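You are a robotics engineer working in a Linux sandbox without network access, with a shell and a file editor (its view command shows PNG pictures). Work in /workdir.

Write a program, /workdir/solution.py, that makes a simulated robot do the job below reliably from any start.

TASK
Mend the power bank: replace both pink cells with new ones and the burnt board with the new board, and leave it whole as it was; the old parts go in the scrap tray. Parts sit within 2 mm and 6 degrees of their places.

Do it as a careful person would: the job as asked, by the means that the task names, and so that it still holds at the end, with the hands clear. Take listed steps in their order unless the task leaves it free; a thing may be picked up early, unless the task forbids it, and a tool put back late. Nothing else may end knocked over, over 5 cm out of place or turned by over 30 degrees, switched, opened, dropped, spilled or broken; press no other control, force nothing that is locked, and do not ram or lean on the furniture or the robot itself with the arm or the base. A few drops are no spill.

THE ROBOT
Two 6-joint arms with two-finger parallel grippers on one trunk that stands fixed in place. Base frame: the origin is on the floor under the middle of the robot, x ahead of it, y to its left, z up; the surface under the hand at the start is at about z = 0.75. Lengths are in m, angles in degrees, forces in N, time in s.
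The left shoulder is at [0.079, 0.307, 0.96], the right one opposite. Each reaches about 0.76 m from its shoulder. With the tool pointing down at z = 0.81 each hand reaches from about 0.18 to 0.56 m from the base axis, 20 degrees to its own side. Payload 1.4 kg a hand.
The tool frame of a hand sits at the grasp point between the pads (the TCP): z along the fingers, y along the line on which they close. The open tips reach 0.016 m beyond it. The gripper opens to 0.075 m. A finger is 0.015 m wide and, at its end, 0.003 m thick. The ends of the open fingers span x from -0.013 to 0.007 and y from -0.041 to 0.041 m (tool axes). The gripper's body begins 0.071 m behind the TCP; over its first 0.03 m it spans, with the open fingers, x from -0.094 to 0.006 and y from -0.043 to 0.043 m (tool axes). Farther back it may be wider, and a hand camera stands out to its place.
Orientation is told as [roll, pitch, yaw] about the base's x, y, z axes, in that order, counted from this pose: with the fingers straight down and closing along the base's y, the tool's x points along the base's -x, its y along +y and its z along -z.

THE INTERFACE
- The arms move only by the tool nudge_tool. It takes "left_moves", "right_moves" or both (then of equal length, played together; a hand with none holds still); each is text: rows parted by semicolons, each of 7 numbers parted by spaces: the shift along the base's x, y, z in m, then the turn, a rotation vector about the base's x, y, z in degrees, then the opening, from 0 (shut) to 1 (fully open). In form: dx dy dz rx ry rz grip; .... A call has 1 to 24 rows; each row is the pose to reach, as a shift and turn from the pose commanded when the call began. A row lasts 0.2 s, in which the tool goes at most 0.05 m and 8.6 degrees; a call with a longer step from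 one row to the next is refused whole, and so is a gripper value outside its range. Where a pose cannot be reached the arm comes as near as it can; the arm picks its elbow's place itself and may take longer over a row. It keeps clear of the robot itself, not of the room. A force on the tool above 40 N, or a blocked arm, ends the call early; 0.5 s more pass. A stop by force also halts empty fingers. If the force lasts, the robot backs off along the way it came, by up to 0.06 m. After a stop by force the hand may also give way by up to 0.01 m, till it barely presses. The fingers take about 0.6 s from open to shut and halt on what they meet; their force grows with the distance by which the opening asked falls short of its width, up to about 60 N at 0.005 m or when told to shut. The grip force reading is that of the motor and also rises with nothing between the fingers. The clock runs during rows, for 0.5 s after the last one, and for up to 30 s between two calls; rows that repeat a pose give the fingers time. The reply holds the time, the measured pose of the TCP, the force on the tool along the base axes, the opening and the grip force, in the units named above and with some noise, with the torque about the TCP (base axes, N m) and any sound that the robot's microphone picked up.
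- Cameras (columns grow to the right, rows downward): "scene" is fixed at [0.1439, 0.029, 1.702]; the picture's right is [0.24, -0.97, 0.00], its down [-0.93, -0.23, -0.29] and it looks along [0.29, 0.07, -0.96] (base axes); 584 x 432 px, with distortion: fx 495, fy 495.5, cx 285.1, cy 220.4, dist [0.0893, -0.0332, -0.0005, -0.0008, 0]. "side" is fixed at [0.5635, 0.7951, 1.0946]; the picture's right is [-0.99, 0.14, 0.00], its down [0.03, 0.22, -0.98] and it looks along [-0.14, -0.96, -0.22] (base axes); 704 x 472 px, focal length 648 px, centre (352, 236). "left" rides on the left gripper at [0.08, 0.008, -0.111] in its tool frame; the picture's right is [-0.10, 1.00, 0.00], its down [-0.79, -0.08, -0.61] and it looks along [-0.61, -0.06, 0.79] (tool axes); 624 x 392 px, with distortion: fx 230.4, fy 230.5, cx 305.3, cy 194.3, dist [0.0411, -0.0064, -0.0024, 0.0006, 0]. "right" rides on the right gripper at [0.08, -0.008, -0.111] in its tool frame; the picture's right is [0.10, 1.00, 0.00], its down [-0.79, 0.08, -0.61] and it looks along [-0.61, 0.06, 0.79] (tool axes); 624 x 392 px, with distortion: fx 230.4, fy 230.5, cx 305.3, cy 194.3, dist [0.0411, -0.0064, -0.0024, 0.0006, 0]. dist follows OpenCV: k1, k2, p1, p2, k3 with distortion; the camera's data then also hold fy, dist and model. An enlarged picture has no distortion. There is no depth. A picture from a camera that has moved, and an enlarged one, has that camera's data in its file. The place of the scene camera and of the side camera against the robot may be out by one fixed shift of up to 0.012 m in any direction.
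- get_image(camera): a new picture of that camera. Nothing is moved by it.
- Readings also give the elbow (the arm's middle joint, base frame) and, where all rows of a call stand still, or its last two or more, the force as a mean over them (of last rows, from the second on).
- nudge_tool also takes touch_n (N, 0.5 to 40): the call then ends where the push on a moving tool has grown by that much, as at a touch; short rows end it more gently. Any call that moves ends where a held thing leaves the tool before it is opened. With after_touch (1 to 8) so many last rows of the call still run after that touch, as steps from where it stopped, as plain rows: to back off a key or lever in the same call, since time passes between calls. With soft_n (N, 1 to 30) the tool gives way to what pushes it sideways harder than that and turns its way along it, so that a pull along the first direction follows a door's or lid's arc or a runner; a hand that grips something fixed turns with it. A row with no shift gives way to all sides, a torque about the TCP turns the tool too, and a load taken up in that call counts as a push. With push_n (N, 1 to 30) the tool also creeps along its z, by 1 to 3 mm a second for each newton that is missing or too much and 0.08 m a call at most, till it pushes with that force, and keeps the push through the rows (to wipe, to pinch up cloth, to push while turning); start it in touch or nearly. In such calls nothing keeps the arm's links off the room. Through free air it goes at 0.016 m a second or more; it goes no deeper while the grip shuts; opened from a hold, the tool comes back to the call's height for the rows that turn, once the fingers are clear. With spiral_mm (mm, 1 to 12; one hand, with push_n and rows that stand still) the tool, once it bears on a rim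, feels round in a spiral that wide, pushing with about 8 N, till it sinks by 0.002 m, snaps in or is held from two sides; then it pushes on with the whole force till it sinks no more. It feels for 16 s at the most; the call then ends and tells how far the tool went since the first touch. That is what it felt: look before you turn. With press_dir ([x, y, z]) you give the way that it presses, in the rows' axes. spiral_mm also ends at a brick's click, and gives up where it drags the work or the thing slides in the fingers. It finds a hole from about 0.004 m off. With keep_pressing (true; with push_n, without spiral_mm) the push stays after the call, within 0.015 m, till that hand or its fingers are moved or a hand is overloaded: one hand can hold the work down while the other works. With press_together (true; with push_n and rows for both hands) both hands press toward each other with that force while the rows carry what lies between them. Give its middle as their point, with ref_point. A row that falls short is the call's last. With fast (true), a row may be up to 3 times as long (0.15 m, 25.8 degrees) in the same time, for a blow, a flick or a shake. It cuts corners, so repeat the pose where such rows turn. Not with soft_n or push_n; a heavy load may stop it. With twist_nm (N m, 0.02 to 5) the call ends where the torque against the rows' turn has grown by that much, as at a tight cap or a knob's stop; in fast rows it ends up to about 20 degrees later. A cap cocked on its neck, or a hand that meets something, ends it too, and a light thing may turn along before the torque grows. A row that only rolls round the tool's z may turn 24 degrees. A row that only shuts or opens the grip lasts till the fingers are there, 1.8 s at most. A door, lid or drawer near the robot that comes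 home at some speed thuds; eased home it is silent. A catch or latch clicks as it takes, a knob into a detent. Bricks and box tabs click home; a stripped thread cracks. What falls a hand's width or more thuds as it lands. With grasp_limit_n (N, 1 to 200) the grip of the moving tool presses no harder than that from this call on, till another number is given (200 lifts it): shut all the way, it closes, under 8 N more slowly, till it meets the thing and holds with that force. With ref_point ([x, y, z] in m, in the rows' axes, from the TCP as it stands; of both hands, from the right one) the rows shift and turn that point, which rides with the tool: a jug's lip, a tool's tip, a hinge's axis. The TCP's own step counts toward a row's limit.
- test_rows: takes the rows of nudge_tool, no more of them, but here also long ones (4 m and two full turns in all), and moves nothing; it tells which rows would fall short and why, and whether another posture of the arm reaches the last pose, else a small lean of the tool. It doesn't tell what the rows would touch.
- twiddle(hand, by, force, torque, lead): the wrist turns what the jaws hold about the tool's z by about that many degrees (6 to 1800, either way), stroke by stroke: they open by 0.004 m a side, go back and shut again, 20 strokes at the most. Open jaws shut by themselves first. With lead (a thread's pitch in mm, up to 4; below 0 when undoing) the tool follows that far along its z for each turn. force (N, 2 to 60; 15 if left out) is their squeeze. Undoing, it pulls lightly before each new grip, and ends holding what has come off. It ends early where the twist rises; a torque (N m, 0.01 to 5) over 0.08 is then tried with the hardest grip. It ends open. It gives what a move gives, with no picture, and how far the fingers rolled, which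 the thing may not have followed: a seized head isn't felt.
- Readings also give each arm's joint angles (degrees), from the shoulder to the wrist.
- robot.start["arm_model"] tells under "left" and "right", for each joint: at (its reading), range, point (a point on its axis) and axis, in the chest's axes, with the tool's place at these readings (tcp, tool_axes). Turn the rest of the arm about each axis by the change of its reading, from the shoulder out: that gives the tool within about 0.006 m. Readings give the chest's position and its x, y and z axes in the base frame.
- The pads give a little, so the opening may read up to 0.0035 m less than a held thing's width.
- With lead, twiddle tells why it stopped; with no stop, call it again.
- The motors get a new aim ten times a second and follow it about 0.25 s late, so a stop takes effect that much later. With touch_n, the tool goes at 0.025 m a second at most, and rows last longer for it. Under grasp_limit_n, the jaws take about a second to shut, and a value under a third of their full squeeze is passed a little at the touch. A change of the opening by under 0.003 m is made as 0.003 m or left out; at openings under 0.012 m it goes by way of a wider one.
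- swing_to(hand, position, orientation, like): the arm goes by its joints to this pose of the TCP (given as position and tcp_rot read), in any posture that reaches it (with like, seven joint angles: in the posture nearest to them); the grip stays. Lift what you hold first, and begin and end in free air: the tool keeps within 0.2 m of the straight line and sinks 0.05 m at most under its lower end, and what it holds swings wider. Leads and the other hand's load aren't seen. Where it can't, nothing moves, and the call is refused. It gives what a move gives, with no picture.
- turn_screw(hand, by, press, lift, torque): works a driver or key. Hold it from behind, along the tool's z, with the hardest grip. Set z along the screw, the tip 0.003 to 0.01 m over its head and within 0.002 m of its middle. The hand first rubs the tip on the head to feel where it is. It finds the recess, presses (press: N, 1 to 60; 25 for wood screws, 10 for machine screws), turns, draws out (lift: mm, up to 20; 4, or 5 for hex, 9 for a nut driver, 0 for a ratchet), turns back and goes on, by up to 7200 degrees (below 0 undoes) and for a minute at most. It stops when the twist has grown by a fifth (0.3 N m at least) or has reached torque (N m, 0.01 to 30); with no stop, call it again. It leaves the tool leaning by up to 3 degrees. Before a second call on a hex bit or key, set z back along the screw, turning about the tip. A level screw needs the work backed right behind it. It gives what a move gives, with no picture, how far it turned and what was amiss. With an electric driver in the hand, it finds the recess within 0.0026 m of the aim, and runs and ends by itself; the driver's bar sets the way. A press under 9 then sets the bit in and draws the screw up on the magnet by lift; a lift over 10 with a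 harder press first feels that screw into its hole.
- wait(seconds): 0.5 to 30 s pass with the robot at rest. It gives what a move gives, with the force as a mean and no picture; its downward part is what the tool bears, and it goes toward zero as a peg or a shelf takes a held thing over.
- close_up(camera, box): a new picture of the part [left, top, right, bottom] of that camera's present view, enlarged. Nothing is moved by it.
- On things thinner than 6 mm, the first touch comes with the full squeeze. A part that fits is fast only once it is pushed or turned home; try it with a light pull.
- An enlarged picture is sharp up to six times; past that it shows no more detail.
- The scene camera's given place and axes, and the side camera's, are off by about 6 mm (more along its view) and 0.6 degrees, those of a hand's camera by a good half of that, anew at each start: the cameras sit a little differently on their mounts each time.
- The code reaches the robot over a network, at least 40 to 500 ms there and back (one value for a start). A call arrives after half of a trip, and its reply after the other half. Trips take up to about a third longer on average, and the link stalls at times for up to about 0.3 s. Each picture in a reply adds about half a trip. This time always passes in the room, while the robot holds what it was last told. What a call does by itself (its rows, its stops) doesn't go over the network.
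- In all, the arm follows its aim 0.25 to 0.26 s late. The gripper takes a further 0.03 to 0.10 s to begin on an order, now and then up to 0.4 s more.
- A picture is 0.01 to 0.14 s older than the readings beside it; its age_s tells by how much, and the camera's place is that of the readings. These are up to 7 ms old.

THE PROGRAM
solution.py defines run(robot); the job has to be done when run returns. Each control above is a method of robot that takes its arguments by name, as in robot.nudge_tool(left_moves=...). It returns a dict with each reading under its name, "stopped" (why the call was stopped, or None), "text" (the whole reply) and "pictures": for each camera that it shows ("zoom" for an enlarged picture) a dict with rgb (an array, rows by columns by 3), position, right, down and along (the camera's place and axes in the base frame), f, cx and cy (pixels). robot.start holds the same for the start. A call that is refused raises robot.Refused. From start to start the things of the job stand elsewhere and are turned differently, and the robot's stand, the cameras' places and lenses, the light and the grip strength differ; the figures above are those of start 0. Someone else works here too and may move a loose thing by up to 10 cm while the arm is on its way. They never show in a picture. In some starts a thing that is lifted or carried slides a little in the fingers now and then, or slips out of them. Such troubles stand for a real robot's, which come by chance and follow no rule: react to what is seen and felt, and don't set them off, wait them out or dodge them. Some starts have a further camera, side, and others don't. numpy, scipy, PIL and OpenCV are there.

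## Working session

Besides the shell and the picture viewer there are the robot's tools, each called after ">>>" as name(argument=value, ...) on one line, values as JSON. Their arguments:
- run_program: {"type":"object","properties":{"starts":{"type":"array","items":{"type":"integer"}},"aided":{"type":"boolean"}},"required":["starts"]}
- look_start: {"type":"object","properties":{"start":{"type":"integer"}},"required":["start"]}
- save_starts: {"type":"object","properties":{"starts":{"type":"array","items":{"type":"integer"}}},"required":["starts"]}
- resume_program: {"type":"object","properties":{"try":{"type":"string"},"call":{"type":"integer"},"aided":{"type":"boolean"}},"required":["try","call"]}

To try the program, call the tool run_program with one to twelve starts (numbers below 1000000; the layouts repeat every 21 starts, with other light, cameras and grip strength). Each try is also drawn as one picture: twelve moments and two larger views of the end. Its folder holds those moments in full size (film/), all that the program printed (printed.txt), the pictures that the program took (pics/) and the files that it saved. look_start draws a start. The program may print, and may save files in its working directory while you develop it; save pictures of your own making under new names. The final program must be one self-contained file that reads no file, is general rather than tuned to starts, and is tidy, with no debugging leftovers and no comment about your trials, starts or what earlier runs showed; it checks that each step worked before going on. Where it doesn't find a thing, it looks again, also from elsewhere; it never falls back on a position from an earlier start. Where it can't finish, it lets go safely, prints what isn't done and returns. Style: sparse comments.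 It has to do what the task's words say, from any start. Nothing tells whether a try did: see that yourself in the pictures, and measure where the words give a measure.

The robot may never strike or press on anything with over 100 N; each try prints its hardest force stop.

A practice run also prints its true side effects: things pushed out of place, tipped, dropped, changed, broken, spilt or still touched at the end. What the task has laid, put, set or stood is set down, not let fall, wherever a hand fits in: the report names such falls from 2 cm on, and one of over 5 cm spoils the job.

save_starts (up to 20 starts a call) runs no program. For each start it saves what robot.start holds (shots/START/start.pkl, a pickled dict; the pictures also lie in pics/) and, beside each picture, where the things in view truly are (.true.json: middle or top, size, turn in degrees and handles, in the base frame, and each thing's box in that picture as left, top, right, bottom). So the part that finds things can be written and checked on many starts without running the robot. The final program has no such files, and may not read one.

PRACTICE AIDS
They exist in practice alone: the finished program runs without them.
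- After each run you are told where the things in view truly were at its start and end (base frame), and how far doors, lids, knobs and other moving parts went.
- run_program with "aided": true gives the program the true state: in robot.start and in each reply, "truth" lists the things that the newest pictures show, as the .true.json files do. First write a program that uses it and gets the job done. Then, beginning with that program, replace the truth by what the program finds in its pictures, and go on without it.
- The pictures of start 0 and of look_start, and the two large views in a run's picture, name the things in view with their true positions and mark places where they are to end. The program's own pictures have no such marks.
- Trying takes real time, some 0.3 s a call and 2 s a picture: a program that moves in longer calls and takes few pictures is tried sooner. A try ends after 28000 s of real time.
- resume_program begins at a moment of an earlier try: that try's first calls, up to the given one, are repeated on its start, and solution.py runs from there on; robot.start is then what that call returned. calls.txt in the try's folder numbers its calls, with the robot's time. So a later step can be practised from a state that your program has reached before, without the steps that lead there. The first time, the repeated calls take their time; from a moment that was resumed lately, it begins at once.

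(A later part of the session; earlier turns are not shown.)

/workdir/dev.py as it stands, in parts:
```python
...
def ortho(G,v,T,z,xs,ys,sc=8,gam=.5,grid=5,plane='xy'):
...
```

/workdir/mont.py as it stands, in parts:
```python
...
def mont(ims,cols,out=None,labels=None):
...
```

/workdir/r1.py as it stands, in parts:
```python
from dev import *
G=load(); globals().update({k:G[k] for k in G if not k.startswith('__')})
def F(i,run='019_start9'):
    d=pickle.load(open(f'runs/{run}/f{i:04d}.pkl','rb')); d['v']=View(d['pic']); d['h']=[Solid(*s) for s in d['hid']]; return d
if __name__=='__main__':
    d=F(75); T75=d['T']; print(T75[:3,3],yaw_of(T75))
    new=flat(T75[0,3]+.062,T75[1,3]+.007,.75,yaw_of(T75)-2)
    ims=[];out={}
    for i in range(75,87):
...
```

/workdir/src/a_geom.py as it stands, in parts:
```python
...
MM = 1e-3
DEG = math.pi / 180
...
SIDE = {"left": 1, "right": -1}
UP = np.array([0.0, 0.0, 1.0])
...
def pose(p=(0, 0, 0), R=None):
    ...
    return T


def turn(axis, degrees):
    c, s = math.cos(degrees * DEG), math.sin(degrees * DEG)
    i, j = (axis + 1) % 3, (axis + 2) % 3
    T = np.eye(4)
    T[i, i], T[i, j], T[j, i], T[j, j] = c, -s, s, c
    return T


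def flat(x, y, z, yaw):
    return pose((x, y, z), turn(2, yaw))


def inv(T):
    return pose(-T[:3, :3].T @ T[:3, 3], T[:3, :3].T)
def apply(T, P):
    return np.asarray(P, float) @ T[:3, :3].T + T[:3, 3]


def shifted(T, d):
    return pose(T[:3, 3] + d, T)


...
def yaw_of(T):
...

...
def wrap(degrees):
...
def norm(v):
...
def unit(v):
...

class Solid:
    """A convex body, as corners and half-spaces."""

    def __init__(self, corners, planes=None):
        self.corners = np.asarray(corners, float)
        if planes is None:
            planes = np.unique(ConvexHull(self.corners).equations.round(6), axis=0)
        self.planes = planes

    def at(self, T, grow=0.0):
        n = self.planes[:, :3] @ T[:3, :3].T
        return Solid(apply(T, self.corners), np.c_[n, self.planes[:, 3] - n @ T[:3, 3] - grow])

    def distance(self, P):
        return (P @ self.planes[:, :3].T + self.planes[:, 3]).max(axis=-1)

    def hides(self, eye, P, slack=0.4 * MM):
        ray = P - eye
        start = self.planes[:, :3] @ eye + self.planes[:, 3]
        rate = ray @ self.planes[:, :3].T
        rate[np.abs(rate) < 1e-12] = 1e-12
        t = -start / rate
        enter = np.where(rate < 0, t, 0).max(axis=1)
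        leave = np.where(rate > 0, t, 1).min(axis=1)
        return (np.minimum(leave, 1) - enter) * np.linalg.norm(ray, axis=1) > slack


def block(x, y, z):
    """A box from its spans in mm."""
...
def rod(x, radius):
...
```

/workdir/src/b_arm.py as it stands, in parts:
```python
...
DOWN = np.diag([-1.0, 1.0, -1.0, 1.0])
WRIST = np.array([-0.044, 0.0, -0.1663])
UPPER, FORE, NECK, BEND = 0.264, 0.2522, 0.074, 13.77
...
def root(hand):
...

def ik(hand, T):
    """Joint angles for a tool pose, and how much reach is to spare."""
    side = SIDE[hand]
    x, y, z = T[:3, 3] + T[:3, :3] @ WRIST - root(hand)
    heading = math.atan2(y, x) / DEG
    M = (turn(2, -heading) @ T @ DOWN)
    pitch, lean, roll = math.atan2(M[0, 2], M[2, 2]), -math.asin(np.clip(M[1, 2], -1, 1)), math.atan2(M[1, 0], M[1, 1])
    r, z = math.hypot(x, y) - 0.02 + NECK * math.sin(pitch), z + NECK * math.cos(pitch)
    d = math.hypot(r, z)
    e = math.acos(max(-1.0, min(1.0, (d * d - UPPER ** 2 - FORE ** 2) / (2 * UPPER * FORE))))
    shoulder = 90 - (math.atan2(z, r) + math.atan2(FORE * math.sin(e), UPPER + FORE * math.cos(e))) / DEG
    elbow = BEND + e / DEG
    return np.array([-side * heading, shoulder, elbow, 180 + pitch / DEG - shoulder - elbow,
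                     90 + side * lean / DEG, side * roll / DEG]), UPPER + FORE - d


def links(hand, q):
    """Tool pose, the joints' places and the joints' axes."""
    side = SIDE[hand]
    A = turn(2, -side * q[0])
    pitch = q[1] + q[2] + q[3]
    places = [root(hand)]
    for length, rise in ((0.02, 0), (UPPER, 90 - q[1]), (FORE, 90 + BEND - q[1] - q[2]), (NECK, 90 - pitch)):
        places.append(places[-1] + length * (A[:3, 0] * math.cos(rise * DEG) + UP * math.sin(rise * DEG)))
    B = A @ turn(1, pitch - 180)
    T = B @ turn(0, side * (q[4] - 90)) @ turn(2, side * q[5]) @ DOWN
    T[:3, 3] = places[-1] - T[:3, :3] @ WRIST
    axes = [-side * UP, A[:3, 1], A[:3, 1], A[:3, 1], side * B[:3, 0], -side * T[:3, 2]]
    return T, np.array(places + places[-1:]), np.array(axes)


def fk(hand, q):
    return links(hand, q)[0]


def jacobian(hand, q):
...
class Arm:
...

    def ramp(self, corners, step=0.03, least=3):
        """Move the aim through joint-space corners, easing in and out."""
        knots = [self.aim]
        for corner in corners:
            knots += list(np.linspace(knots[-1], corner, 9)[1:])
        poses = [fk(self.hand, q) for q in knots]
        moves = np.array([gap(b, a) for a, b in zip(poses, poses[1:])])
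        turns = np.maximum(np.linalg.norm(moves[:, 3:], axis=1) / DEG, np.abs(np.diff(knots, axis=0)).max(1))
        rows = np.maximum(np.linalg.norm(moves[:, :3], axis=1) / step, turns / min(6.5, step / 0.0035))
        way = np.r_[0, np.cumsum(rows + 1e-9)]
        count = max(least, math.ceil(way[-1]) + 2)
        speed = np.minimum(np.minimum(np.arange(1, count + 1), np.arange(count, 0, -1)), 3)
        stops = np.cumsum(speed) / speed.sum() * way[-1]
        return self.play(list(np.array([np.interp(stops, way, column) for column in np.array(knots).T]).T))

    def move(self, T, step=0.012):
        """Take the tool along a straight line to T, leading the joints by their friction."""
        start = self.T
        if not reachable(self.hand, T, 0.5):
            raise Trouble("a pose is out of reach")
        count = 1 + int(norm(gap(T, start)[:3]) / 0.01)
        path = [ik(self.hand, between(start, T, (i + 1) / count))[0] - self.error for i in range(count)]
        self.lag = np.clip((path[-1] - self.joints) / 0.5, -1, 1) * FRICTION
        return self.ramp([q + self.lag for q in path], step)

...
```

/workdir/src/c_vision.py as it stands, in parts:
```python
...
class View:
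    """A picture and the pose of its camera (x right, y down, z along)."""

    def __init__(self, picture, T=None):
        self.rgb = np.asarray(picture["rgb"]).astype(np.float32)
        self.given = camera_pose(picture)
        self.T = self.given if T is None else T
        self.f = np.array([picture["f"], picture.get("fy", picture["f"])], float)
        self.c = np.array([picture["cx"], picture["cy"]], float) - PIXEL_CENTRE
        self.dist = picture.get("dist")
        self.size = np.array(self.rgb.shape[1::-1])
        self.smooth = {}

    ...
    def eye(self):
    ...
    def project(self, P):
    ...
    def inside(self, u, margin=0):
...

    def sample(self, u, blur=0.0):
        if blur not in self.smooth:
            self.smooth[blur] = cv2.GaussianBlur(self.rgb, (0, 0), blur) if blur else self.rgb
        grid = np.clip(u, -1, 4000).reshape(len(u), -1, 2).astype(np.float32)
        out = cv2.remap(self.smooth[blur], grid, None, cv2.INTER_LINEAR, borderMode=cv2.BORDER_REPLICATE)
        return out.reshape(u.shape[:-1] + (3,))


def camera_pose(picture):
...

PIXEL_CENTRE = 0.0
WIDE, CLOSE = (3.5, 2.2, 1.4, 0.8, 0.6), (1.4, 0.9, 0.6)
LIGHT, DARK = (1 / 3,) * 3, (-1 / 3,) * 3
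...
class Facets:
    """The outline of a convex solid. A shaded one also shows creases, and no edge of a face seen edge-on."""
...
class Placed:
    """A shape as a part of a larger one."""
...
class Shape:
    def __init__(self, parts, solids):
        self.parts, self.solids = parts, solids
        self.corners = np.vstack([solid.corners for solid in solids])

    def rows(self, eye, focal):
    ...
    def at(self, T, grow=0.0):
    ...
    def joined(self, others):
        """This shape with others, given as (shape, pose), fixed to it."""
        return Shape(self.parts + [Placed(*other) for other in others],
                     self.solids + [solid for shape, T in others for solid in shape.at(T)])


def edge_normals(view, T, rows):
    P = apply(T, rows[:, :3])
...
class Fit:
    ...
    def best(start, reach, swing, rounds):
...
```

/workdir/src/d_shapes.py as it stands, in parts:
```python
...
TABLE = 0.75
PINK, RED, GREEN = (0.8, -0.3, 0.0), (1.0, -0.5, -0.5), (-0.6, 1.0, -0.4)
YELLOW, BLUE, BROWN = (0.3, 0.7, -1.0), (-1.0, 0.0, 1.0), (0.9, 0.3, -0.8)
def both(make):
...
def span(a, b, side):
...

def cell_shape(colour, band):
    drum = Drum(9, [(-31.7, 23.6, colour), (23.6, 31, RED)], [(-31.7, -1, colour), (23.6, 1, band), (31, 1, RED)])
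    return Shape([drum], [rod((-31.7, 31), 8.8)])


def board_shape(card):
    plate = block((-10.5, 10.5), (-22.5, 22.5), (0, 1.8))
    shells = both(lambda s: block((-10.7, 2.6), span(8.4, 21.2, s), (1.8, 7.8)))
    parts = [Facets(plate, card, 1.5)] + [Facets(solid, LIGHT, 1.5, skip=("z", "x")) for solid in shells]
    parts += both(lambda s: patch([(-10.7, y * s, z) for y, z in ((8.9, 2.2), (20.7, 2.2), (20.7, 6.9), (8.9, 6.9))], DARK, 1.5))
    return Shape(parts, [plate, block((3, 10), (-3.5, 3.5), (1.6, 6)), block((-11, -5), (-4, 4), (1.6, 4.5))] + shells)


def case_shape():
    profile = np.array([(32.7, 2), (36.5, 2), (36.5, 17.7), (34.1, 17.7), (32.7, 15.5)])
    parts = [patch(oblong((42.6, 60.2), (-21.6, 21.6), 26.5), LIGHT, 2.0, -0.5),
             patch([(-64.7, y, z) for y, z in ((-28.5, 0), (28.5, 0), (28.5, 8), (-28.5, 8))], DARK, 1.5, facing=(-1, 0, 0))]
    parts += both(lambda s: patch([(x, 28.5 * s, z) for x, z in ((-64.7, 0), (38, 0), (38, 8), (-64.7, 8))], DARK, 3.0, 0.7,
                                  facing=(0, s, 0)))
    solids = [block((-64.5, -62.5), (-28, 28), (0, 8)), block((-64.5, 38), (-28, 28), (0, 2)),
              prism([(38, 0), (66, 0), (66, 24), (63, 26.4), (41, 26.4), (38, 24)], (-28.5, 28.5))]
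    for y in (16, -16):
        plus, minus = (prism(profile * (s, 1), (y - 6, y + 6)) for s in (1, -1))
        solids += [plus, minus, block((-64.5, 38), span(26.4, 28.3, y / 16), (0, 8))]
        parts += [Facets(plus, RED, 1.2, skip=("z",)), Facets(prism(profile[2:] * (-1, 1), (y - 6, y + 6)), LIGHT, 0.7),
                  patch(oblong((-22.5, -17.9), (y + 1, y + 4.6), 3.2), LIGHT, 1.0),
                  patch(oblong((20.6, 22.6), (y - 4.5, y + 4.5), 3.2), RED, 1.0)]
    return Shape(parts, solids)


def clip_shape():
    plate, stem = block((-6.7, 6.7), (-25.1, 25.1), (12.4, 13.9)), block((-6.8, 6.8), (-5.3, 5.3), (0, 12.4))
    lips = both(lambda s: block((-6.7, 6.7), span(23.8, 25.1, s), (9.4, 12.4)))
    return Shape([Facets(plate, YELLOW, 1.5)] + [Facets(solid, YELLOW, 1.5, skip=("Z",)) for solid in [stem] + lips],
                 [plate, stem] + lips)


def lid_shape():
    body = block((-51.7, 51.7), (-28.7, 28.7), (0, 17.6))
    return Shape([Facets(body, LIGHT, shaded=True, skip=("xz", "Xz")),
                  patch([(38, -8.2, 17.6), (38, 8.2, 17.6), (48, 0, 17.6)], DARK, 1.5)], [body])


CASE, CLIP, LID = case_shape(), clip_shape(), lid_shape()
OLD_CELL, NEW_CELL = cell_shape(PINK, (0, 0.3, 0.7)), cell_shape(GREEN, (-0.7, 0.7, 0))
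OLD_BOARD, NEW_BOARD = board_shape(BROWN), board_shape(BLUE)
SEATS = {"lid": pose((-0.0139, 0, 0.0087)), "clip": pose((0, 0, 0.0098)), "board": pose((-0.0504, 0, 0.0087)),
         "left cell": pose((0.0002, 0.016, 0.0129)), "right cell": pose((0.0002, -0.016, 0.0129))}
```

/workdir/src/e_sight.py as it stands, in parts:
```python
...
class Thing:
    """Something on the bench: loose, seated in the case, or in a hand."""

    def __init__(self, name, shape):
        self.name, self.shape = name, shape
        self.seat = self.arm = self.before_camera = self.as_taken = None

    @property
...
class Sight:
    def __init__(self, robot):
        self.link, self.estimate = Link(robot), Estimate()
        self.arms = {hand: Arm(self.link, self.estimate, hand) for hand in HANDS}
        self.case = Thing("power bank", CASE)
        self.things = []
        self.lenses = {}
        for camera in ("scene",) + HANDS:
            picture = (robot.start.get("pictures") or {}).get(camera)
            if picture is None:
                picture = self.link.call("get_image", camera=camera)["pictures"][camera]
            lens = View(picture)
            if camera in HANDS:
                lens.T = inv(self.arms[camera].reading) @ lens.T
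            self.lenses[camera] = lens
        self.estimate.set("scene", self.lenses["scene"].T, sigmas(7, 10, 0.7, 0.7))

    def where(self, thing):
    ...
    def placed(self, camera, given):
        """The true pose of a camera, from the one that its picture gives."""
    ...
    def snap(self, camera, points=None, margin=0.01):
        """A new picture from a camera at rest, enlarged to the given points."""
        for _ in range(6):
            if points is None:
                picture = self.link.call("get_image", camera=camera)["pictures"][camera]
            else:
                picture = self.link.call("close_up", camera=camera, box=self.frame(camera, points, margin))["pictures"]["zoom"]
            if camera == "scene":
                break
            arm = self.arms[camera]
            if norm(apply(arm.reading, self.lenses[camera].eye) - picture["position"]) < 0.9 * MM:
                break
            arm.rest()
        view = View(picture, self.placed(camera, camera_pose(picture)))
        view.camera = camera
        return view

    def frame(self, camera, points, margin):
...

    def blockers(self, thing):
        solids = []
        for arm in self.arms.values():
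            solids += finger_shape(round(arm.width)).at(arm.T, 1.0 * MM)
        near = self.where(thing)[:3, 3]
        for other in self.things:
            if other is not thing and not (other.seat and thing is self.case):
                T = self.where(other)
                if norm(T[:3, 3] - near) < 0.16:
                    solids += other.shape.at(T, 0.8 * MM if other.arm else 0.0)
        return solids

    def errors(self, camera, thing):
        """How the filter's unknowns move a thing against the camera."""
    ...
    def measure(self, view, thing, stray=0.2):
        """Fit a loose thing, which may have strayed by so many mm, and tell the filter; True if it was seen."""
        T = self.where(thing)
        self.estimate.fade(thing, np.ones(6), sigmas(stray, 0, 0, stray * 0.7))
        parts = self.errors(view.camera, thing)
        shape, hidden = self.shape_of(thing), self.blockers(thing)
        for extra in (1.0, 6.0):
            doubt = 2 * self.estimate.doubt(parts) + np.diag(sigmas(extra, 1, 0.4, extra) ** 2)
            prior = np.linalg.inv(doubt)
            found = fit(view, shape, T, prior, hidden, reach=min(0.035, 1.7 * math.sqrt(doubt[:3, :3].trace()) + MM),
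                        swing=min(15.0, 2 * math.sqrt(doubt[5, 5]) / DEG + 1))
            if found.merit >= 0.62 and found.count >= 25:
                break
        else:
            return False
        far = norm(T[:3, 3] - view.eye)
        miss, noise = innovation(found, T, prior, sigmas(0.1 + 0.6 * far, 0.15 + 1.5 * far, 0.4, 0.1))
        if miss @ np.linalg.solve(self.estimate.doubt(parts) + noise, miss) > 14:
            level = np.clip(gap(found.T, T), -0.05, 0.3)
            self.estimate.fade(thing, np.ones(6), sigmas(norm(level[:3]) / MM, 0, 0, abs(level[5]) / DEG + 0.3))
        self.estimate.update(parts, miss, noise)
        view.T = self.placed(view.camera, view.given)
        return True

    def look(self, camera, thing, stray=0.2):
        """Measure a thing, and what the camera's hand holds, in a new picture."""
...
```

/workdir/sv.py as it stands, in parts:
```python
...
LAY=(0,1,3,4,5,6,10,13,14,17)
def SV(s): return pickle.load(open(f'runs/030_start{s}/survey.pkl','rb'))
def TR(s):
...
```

View /workdir/v/a.png

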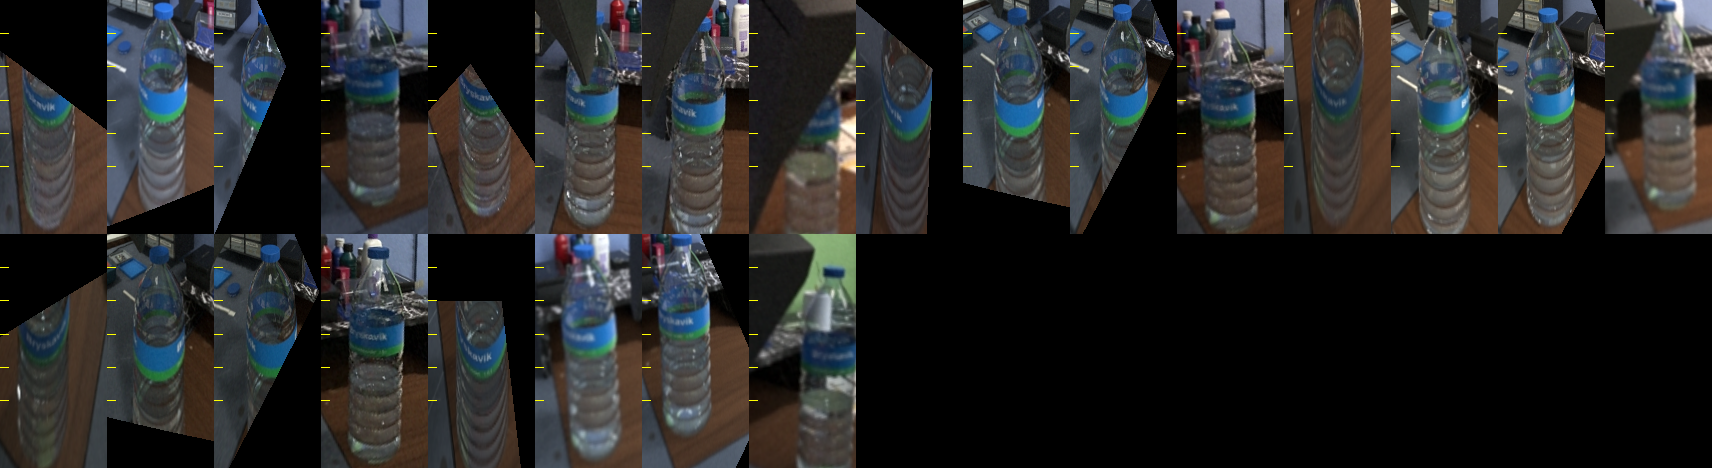

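```bash
cd /workdir && cp -r src src_old && python3 - <<'E'
import re
a=open('src/a_geom.py').read()
a=a.replace('''def turn(axis, degrees):
    c, s = math.cos(degrees * DEG), math.sin(degrees * DEG)
    i, j = (axis + 1) % 3, (axis + 2) % 3
    T = np.eye(4)
    T[i, i], T[i, j], T[j, i], T[j, j] = c, -s, s, c
    return T


def flat(x, y, z, yaw):
    return pose((x, y, z), turn(2, yaw))
''','''def turn(axis, degrees):
    a = np.multiply(degrees, DEG)
    i, j = (axis + 1) % 3, (axis + 2) % 3
    T = np.broadcast_to(np.eye(4), a.shape + (4, 4)).copy()
    T[..., i, i] = T[..., j, j] = np.cos(a)
    T[..., i, j], T[..., j, i] = -np.sin(a), np.sin(a)
    return T


def flat(x, y, z, yaw):
    x, y, z, yaw = np.broadcast_arrays(x, y, z, yaw)
    return shifted(turn(2, yaw), np.stack([x, y, z], -1))
''')
a=a.replace('''    return np.asarray(P, float) @ T[:3, :3].T + T[:3, 3]
''','''    """Points moved by a pose, or by each of many poses."""
    return np.asarray(P, float) @ np.swapaxes(T[..., :3, :3], -1, -2) + (T[:3, 3] if T.ndim == 2 else T[..., None, :3, 3])
''')
a=a.replace('''    return pose(T[:3, 3] + d, T)
''','''    T = T.copy()
    T[..., :3, 3] += d
    return T
''')
a=a.replace('''class Solid:
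''','''def ramp(value, low, high):
    return np.clip((value - low) / (high - low), 0, 1)


class Solid:
''')
open('src/a_geom.py','w').write(a)
b=open('src/b_arm.py').read()
i=b.index('def ik('); j=b.index('def fk(')
b=b[:i]+'''def ik(hand, T):
    """Joint angles for tool poses, and how much reach is to spare."""
    side = SIDE[hand]
    x, y, z = np.moveaxis(T[..., :3, 3] + T[..., :3, :3] @ WRIST - root(hand), -1, 0)
    heading = np.arctan2(y, x) / DEG
    M = turn(2, -heading) @ T @ DOWN
    pitch, roll = np.arctan2(M[..., 0, 2], M[..., 2, 2]), np.arctan2(M[..., 1, 0], M[..., 1, 1])
    lean = -np.arcsin(np.clip(M[..., 1, 2], -1, 1))
    r, z = np.hypot(x, y) - 0.02 + NECK * np.sin(pitch), z + NECK * np.cos(pitch)
    d = np.hypot(r, z)
    e = np.arccos(np.clip((d * d - UPPER ** 2 - FORE ** 2) / (2 * UPPER * FORE), -1, 1))
    shoulder = 90 - (np.arctan2(z, r) + np.arctan2(FORE * np.sin(e), UPPER + FORE * np.cos(e))) / DEG
    elbow = BEND + e / DEG
    return np.stack([-side * heading, shoulder, elbow, 180 + pitch / DEG - shoulder - elbow,
                     90 + side * lean / DEG, side * roll / DEG], -1), UPPER + FORE - d


def links(hand, q):
    """Tool pose, the joints' places and the joints' axes."""
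    side = SIDE[hand]
    q = np.moveaxis(np.asarray(q, float), -1, 0)
    A = turn(2, -side * q[0])
    ahead, across, up = (A[..., :3, i] for i in range(3))
    pitch = q[1] + q[2] + q[3]
    places = [root(hand) + 0 * up]
    for length, rise in ((0.02, 0 * pitch), (UPPER, 90 - q[1]), (FORE, 90 + BEND - q[1] - q[2]), (NECK, 90 - pitch)):
        places.append(places[-1] + length * (ahead * np.cos(rise * DEG)[..., None] + up * np.sin(rise * DEG)[..., None]))
    B = A @ turn(1, pitch - 180)
    T = B @ turn(0, side * (q[4] - 90)) @ turn(2, side * q[5]) @ DOWN
    T[..., :3, 3] = places[-1] - T[..., :3, :3] @ WRIST
    axes = [-side * up, across, across, across, side * B[..., :3, 0], -side * T[..., :3, 2]]
    return T, np.stack(places + places[-1:], -2), np.stack(axes, -2)


'''+b[j:]
b=b.replace('def ramp(self','def glide(self').replace('self.ramp(','self.glide(')
open('src/b_arm.py','w').write(b)
E
python3 - <<'E'
from r1 import *
q=np.random.uniform([-50,-20,40,-30,60,-100],[50,60,100,60,120,100],(5,7,6)); T=fk('left',q); print(abs(ik('left',T)[0]-q).max(), abs(fk('left',q[1,2])-T[1,2]).max(), jacobian('left',q[0,0]).shape)
print(fk('right',[-12,-20,88,84,90,0]))
import time; t=time.time()
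for i in range(1000): ik('left',fk('left',q[0,0]))
print(time.time()-t)
E
cat > c4.py <<'E'
from sv import *
# look at the trays
ims=[]
for run in ('019_start9','028_start9'):
    pass
for s,cam in((0,'scene'),(14,'scene'),(3,'scene'),(4,'scene')):
    v=View(SV(s)[cam]['pic'])
    for n,z in(('red scrap tray',30),('white spares tray',10)):
        t=[t for t in TR(s) if t['name']==n][0]; ims.append(ortho(G,v,flat(*t['centre'][:2],.75,t['yaw']),z,(-90,90),(-90,90),2.5,.7,20))
mont(ims,4,'v/a.png')
E
python3 c4.py
```

```text
2.3447910280083306e-13 0.0 (6, 6)
[[-0.86  0.21  0.46  0.26]
 [ 0.18  0.98 -0.1  -0.34]
 [-0.47  0.   -0.88  1.12]
 [ 0.    0.    0.    1.  ]]
0.15691161155700684
```

View /workdir/v/a.png

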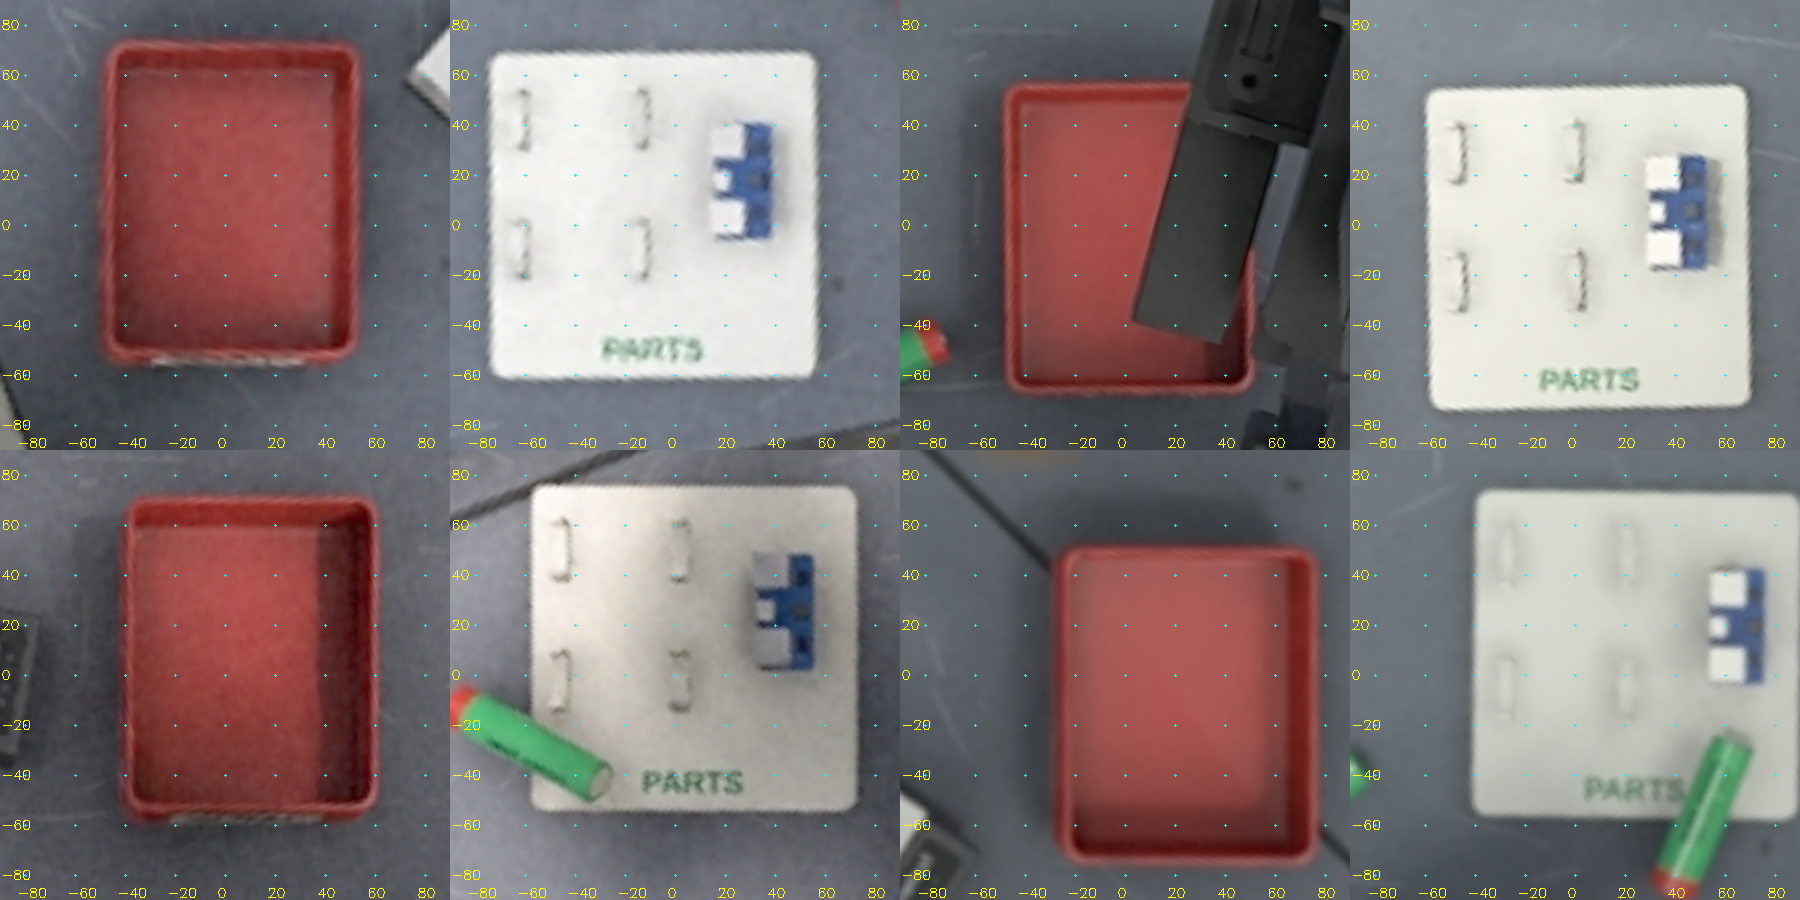

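```bash
cd /workdir && python3 - <<'E'
c=open('src/c_vision.py').read()
c=c.replace('''        self.c = np.array([picture["cx"], picture["cy"]], float) - PIXEL_CENTRE''','''        self.c = np.array([picture["cx"], picture["cy"]], float)''').replace('PIXEL_CENTRE = 0.0\n','')
c=c.replace('''    def __init__(self, picture, T=None):
''','''    def __init__(self, picture, camera=None):
''').replace('''        self.given = camera_pose(picture)
        self.T = self.given if T is None else T
''','''        self.camera = camera
        self.T = self.given = camera_pose(picture)
''')
c=c.replace('''    def sample(self, u, blur=0.0):''','''    def shows(self, P, margin=0):
        return self.inside(self.project(P), margin) & (unit(P - self.eye) @ self.T[:3, 2] > 0.4)

    def sample(self, u, blur=0.0):''')
c=c.replace('''    def __init__(self, parts, solids):
        self.parts, self.solids = parts, solids
        self.corners = np.vstack([solid.corners for solid in solids])
''','''    """Outlines to fit, solids that hide, and paint: (hue, x span, y span) in mm as seen from above."""

    def __init__(self, parts, solids, paint=(), bulk=None):
        self.parts, self.solids, self.paint = parts, solids, list(paint)
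        self.corners = np.vstack([solid.corners for solid in solids])
        self.low, self.high = self.corners.min(0), self.corners.max(0)
        self.bulk = [(solid.corners.min(0), solid.corners.max(0)) for solid in bulk] if bulk else [(self.low, self.high)]
''')
c=c.replace('''        return Shape(self.parts + [Placed(*other) for other in others],
                     self.solids + [solid for shape, T in others for solid in shape.at(T)])
''','''        return Shape(self.parts + [Placed(*other) for other in others],
                     self.solids + [solid for shape, T in others for solid in shape.at(T)],
                     self.paint + [(hue, np.add(x, T[0, 3] / MM), np.add(y, T[1, 3] / MM))
                                   for shape, T in others for hue, x, y in shape.paint])
''')
open('src/c_vision.py','w').write(c)
d=open('src/d_shapes.py').read()
d=d.replace('def cell_shape(colour, band):','def cell_shape(colour, band, hue):').replace('''[rod((-31.7, 31), 8.8)])''','''[rod((-31.7, 31), 8.8)], [(hue, (-31, 23), (-8, 8)), ("red", (24, 32), (-8, 8))])''')
d=d.replace('def board_shape(card):','def board_shape(card, hue):').replace('''    return Shape(parts, [plate, block((3, 10), (-3.5, 3.5), (1.6, 6)), block((-11, -5), (-4, 4), (1.6, 4.5))] + shells)''',
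'''    chips = [block((3, 10), (-3.5, 3.5), (1.6, 6)), block((-11, -5), (-4, 4), (1.6, 4.5))]
    return Shape(parts, [plate] + chips + shells, [(hue, (3, 10.5), (-22, 22)), (hue, (-5, 3), (-8, 8))])''')
d=d.replace('''    return Shape(parts, solids)


def clip_shape''','''    return Shape(parts, solids, [("dark", (39, 66), (-28, 28))])


def clip_shape''')
d=d.replace('''                 [plate, stem] + lips)''','''                 [plate, stem] + lips, [("yellow", (-6.7, 6.7), (-25, 25))])''')
d=d.replace('''DARK, 1.5)], [body])
''','''DARK, 1.5)],
                 [body], [("white", (-51, 51), (-28, 28))])


def tray_shape():
    walls = (both(lambda s: block(span(45.5, 50, s), (-62.5, 62.5), (0, 30)))
             + both(lambda s: block((-50, 50), span(58, 62.5, s), (0, 30))))
    body = block((-50, 50), (-62.5, 62.5), (0, 30))
    return Shape([Facets(body, RED, 3.0, skip=("xy", "xY", "Xy", "XY"))], walls, [("red", (-50, 50), (-62, 62))], walls)
''')
d=d.replace('CASE, CLIP, LID = case_shape(), clip_shape(), lid_shape()','CASE, CLIP, LID, TRAY = case_shape(), clip_shape(), lid_shape(), tray_shape()')
d=d.replace('cell_shape(PINK, (0, 0.3, 0.7)), cell_shape(GREEN, (-0.7, 0.7, 0))','cell_shape(PINK, (0, 0.3, 0.7), "pink"), cell_shape(GREEN, (-0.7, 0.7, 0), "green")')
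d=d.replace('board_shape(BROWN), board_shape(BLUE)','board_shape(BROWN, "brown"), board_shape(BLUE, "blue")')
open('src/d_shapes.py','w').write(d)
E
git init -q 2>/dev/null; mv src/e_sight.py src/f_sight.py
cat > src/e_colour.py <<'E'


# ---------------------------------------------------------------- spotting things by their colours

HUES = {
    "green": lambda r, b, light: ramp(np.minimum(-r, -b), 0.1, 0.35),
    "red": lambda r, b, light: ramp(np.minimum(r, r - b), 0.35, 0.7),
    "pink": lambda r, b, light: ramp(np.minimum(r, r + b + 0.08), 0.1, 0.22) * ramp(light, -0.2, 0.15) * ramp(r, 0.8, 0.6),
    "yellow": lambda r, b, light: ramp(-b - r, 0.25, 0.55) * ramp(r, -0.2, 0.0),
    "blue": lambda r, b, light: ramp(b - r, 0.05, 0.5) * ramp(b, -0.05, 0.15),
    "brown": lambda r, b, light: ramp(-b, 0.17, 0.35) * ramp(r, -0.1, 0.05) * ramp(light, 0.6, 0.3),
    "white": lambda r, b, light: ramp(light, 0.3, 0.6) * ramp(np.hypot(r - 0.06, b + 0.12), 0.25, 0.15),
    "dark": lambda r, b, light: ramp(-light, 0.1, 0.4),
}


def tones(rgb):
    """Redness, blueness and lightness, on log scales."""
    r, g, b = np.moveaxis(np.log(rgb + 6), -1, 0)
    return np.stack([r - g, b - g, (r + g + b) / 3], -1)


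def usual_tone(samples):
    """The commonest tone among the darker samples: that of the bench mat."""
    dim = samples[samples[:, 2] <= np.percentile(samples[:, 2], 75)]
    dim = dim[::1 + len(dim) // 1500]
    near = np.linalg.norm(dim[:, None, :2] - dim[:, :2], axis=-1) < 0.035
    return np.median(dim[near[near.sum(1).argmax()]], 0)


def hue_at(view, hue, P):
    """How much of a hue a view shows at a grid of points."""
    tone = tones(view.sample(view.project(P), 0.6)) - view.mat
    return (HUES[hue](*np.moveaxis(tone, -1, 0)) * view.shows(P)).astype(np.float32)


def grid(x, y, z, step):
    X, Y = np.meshgrid(np.arange(*x, step), np.arange(*y, step), indexing="ij")
    return np.stack([X, Y, np.full_like(X, z)], -1)


def stencil(paint, yaw, step):
    """Weights that favour a hue on these patches and its absence round them."""
    half = math.ceil((max(math.hypot(np.abs(x).max(), np.abs(y).max()) for _, x, y in paint) + 7) * MM / step)
    P = grid(*[(-half * step, (half + 0.5) * step)] * 2, 0.0, step) @ turn(2, yaw)[:3, :3] / MM
    out = np.min([np.maximum(np.abs(P[..., 0] - np.mean(x)) - np.ptp(x) / 2, np.abs(P[..., 1] - np.mean(y)) - np.ptp(y) / 2)
                  for _, x, y in paint], axis=0)
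    inner, ring = ramp(out, 1, -1), ramp(np.abs(out - 4.5), 3.5, 2)
    return (inner / inner.sum() - ring / ring.sum()).astype(np.float32)


def hue_shares(shape):
    areas = {}
    for hue, x, y in shape.paint:
        areas[hue] = areas.get(hue, 0) + np.ptp(x) * np.ptp(y)
    return {hue: area ** 0.5 / sum(a ** 0.5 for a in areas.values()) for hue, area in areas.items()}


def candidates(view, shape, z, window, count=14):
    """The level poses in a window of the bench at which a view shows a shape's colours best."""
    step = 2 * MM if norm(shape.high - shape.low) < 0.09 else 3 * MM
    P = grid(*window, z + 0.8 * shape.high[2], step)
    yaws = np.arange(0, 360, 10)
    score = np.zeros((len(yaws),) + P.shape[:2], np.float32)
    for hue, share in hue_shares(shape).items():
        image, paint = hue_at(view, hue, P), [p for p in shape.paint if p[0] == hue]
        for i, yaw in enumerate(yaws):
            score[i] += share * cv2.filter2D(image, -1, stencil(paint, yaw, step), borderType=cv2.BORDER_CONSTANT)
    tops = np.argwhere((score == ndimage.maximum_filter(score, (9, 9, 9), mode=("wrap", "nearest", "nearest"))) & (score > 0.15))
    tops = tops[np.argsort(-score[tuple(tops.T)])[:count]]
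    return [flat(*P[i, j, :2], z, yaws[k]) for k, i, j in tops]


def painted(view, shape, T):
    """How well a view bears out a shape's main hue at T."""
    shares = hue_shares(shape)
    hue = max(shares, key=shares.get)
    P = np.vstack([grid(np.multiply(x, MM), np.multiply(y, MM), 0.6 * shape.high[2], 1.5 * MM).reshape(-1, 3)
                   for name, x, y in shape.paint if name == hue])
    return float(hue_at(view, hue, apply(T, P)[None]).mean())


def bottle_votes(view, ground):
    """For each place on the bench: how much a bottle's label, blue over green, shows above it."""
    towards = np.arctan2(*np.moveaxis((view.eye - ground)[..., 1::-1], -1, 0))
    votes = 0
    for a in np.linspace(-0.9, 0.9, 7):
        P = ground + 0.04 * np.stack([np.cos(towards + a), np.sin(towards + a), 0 * towards], -1)
        votes += np.minimum(hue_at(view, "blue", P + 0.193 * UP), hue_at(view, "green", P + 0.168 * UP)) / 7
    return votes
E
python3 - <<'E'
s=open('/workdir/src/f_sight.py').read()
s=s.replace('''    def __init__(self, name, shape):
        self.name, self.shape = name, shape
        self.seat = self.arm = self.before_camera = self.as_taken = None
''','''    def __init__(self, name, kind, shape, seat=None):
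        self.name, self.kind, self.shape, self.seat = name, kind, shape, seat
        self.arm = self.before_camera = self.as_taken = None
        self.rest = TABLE + (9 * MM if kind == "cell" else 0)
''')
s=s.replace('Thing("power bank", CASE)','Thing("power bank", "case", CASE)')
s=s.replace('''        view = View(picture, self.placed(camera, camera_pose(picture)))
        view.camera = camera
        return view
''','''        view = View(picture, camera)
        view.T = self.placed(camera, view.given)
        return view
''')
s=s.replace('''        else:
            return False
        far = norm(T[:3, 3] - view.eye)
''','''        else:
            return False
        self.learn(view, thing, found, prior)
        return True

    def learn(self, view, thing, found, prior):
        T = self.where(thing)
        parts = self.errors(view.camera, thing)
        far = norm(T[:3, 3] - view.eye)
''').replace('''        view.T = self.placed(view.camera, view.given)
        return True

    def look''','''        view.T = self.placed(view.camera, view.given)

    def look''')
s=s.replace('''    def blockers(self, thing):
''','''    def blockers(self, thing, T):
''').replace('''        near = self.where(thing)[:3, 3]
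        for other in self.things:
            if other is not thing and not (other.seat and thing is self.case):
                T = self.where(other)
                if norm(T[:3, 3] - near) < 0.16:
                    solids += other.shape.at(T, 0.8 * MM if other.arm else 0.0)
''','''        for other in self.things:
            if other is not thing and not (other.seat and thing is self.case):
                there = self.where(other)
                if norm(there[:3, 3] - T[:3, 3]) < 0.16:
                    solids += other.shape.at(there, 0.8 * MM if other.arm else 0.0)
''').replace('self.blockers(thing)','self.blockers(thing, T)')
open('/workdir/src/f_sight.py','w').write(s)
E
cat > c5.py <<'E'
from sv import *
import time
def setmat(v):
    P=grid((.25,.65),(-.3,.3),TABLE,.005); v.mat=usual_tone(tones(v.sample(v.project(P),1.))[v.shows(P)])
W=((.17,.76),(-.38,.45))
for s in LAY:
    d=SV(s); v=View(d['scene']['pic']); setmat(v); T=TR(s); out=[]; t0=time.time()
    for n,sh,z in(('power bank case',CASE.joined([(LID,SEATS['lid'])]),.75),('new green cell',NEW_CELL,.759),('new board',NEW_BOARD,.758),('red scrap tray',TRAY,.75)):
        C=candidates(v,sh,z,W)
        for t in [t for t in T if t['name']==n]:
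            k=[i for i,c in enumerate(C) if norm(c[:2,3]-t['centre'][:2])<.035 and (abs(wrap(yaw_of(c)-t['yaw']))<25 or 'tray' in n)]
            out.append('%s %s/%d %s'%(n[-5:],k[:1],len(C),'%.2f'%painted(v,sh,C[k[0]]) if k else ''))
    P=grid((.2,.8),(-.65,.65),TABLE,.006); tot=0; bb=[]
    for cam in('scene','right0','right1','left0','left1'):
        w=View(d[cam]['pic']); setmat(w); b=bottle_votes(w,P); tot=tot+ndimage.gaussian_filter(b,2.5); bb.append('%.2f'%b.max())
    i=np.unravel_index(tot.argmax(),tot.shape)
    print(s,' | '.join(out),'bottle',P[i][:2],'%.2f'%tot.max(),' '.join(bb),[t['centre'][:2] for t in T if t['name']=='large water bottle'][:1],'%.1fs'%(time.time()-t0))
E
python3 c5.py
```

```text
0  case [0]/14 0.98 |  cell [1]/14 0.99 |  cell [0]/14 0.98 | board [0]/14 0.83 |  tray [0]/14 1.00 bottle [ 0.4  -0.48] 0.57 0.64 0.78 0.44 0.00 1.00 [[0.366, -0.395]] 2.9s
1  case [0]/14 0.99 |  cell [1]/14 1.00 |  cell [0]/14 0.98 | board []/14  |  tray [0]/14 1.00 bottle [ 0.72 -0.28] 0.74 0.60 0.91 0.90 0.29 0.00 [] 3.0s
3  case [1]/14 0.98 |  cell [0]/14 1.00 |  cell [1]/14 1.00 | board [0]/14 0.92 |  tray [0]/14 1.00 bottle [ 0.54 -0.28] 0.51 0.38 0.91 0.79 0.02 0.51 [[0.538, -0.271]] 2.9s
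4  case [0]/14 0.99 |  cell [1]/11 0.97 |  cell [0]/11 1.00 | board [0]/4 0.50 |  tray [0]/6 1.00 bottle [ 0.77 -0.34] 0.78 0.00 0.96 0.94 0.08 0.05 [] 3.1s
5  case [0]/14 0.98 |  cell [0]/14 0.97 |  cell [1]/14 0.99 | board [0]/14 0.77 |  tray [0]/12 0.89 bottle [ 0.36 -0.33] 0.78 0.54 0.76 0.89 0.00 0.78 [[0.366, -0.325]] 2.8s
6  case [1]/14 0.89 |  cell [0]/14 0.99 |  cell [1]/14 0.98 | board [3]/14 0.67 |  tray [0]/6 0.99 bottle [ 0.45 -0.4 ] 0.51 0.21 0.96 0.91 0.00 0.86 [[0.436, -0.325]] 2.9s
10  case [0]/14 0.98 |  cell [1]/14 0.98 |  cell [0]/14 1.00 | board [2]/14 0.61 |  tray [0]/14 1.00 bottle [ 0.73 -0.37] 0.75 0.00 0.88 0.80 0.28 0.07 [] 2.8s
13  case [0]/14 0.96 |  cell [0]/6 1.00 |  cell [1]/6 0.97 | board [4]/14 0.35 |  tray [0]/6 1.00 bottle [ 0.36 -0.33] 0.64 0.31 0.90 0.62 0.01 0.83 [[0.366, -0.325]] 2.9s
14  case [1]/14 0.98 |  cell [0]/14 0.97 |  cell [1]/14 0.99 | board [0]/14 0.70 |  tray [0]/14 0.72 bottle [ 0.48 -0.38] 0.30 0.55 0.72 0.65 0.03 0.76 [[0.538, -0.421]] 2.8s
17  case [0]/14 0.98 |  cell [0]/14 0.99 |  cell [1]/14 1.00 | board [12]/14 0.44 bottle [ 0.31 -0.55] 0.00 0.02 0.00 0.01 0.00 0.02 [] 2.7s
```

```bash
cd /workdir && python3 - <<'E'
s=open('src/e_colour.py').read()
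s=s.replace('''def stencil(paint, yaw, step):
    """Weights that favour a hue on these patches and its absence round them."""''','''def stencil(paint, yaw, step, alone):
    """Weights that favour a hue on these patches and, with alone, its absence round them."""''')
s=s.replace("(inner / inner.sum() - ring / ring.sum())","(inner / inner.sum() - alone * ring / ring.sum())")
s=s.replace('''    score = np.zeros((len(yaws),) + P.shape[:2], np.float32)
    for hue, share in hue_shares(shape).items():
        image, paint = hue_at(view, hue, P), [p for p in shape.paint if p[0] == hue]
        for i, yaw in enumerate(yaws):
            score[i] += share * cv2.filter2D(image, -1, stencil(paint, yaw, step), borderType=cv2.BORDER_CONSTANT)
''','''    score = np.ones((len(yaws),) + P.shape[:2], np.float32)
    shares = hue_shares(shape)
    for hue, share in shares.items():
        image, paint = hue_at(view, hue, P), [p for p in shape.paint if p[0] == hue]
        main = hue == max(shares, key=shares.get)
        for i, yaw in enumerate(yaws):
            match = cv2.filter2D(image, -1, stencil(paint, yaw, step, main), borderType=cv2.BORDER_CONSTANT)
            score[i] *= (np.maximum(match, 0) + (0 if main else 0.1)) ** share
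''').replace("(score > 0.15))","(score > 0.22))")
open('src/e_colour.py','w').write(s)
d=open('src/d_shapes.py').read()
d=d.replace('''    return Shape(parts, [plate] + chips + shells, [(hue, (3, 10.5), (-22, 22)), (hue, (-5, 3), (-8, 8))])''','''    paint = [(hue, (3, 10.5), (-22, 22)), (hue, (-5, 3), (-8, 8))] + both(lambda s: ("white", (-10, 2), span(9, 21, s)))
    return Shape(parts, [plate] + chips + shells, paint)''')
open('src/d_shapes.py','w').write(d)
E
python3 c5.py | sed 's/bottle.*//'; python3 - <<'E'
from sv import *
ims=[cv2.resize(SV(s)['scene']['pic']['rgb'][:,:,::-1],(640,480)) for s in (1,13,4)]
mont(ims,3,'v/a.png')
E
```

```text
0  case [0]/14 0.98 |  cell [1]/4 0.99 |  cell [0]/4 0.98 | board [0]/14 0.83 |  tray [0]/14 1.00 
1  case [0]/14 0.99 |  cell [1]/4 1.00 |  cell [0]/4 0.98 | board [0]/14 0.33 |  tray [0]/14 1.00 
3  case [0]/14 0.94 |  cell [0]/7 1.00 |  cell [1]/7 1.00 | board []/14  |  tray [0]/14 1.00 
4  case [0]/14 0.99 |  cell [1]/4 0.97 |  cell [0]/4 1.00 | board [0]/4 0.50 |  tray [0]/6 1.00 
5  case [0]/14 0.98 |  cell [0]/8 0.97 |  cell [1]/8 0.99 | board [0]/14 0.77 |  tray [0]/12 0.89 
6  case [0]/14 0.92 |  cell [0]/4 0.99 |  cell [1]/4 1.00 | board [0]/8 0.67 |  tray [0]/6 0.99 
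10  case [0]/14 0.98 |  cell [0]/4 0.98 |  cell [1]/4 1.00 | board [0]/12 0.61 |  tray [0]/6 1.00 
13  case [0]/14 0.96 |  cell [0]/4 1.00 |  cell [1]/4 0.97 | board [0]/6 0.35 |  tray [0]/6 1.00 
14  case [1]/14 0.98 |  cell [0]/5 0.97 |  cell [1]/5 1.00 | board [0]/14 0.70 |  tray [0]/14 0.72 
17  case [0]/14 0.98 |  cell [0]/4 1.00 |  cell [1]/4 1.00 | board [0]/14 0.47 
```

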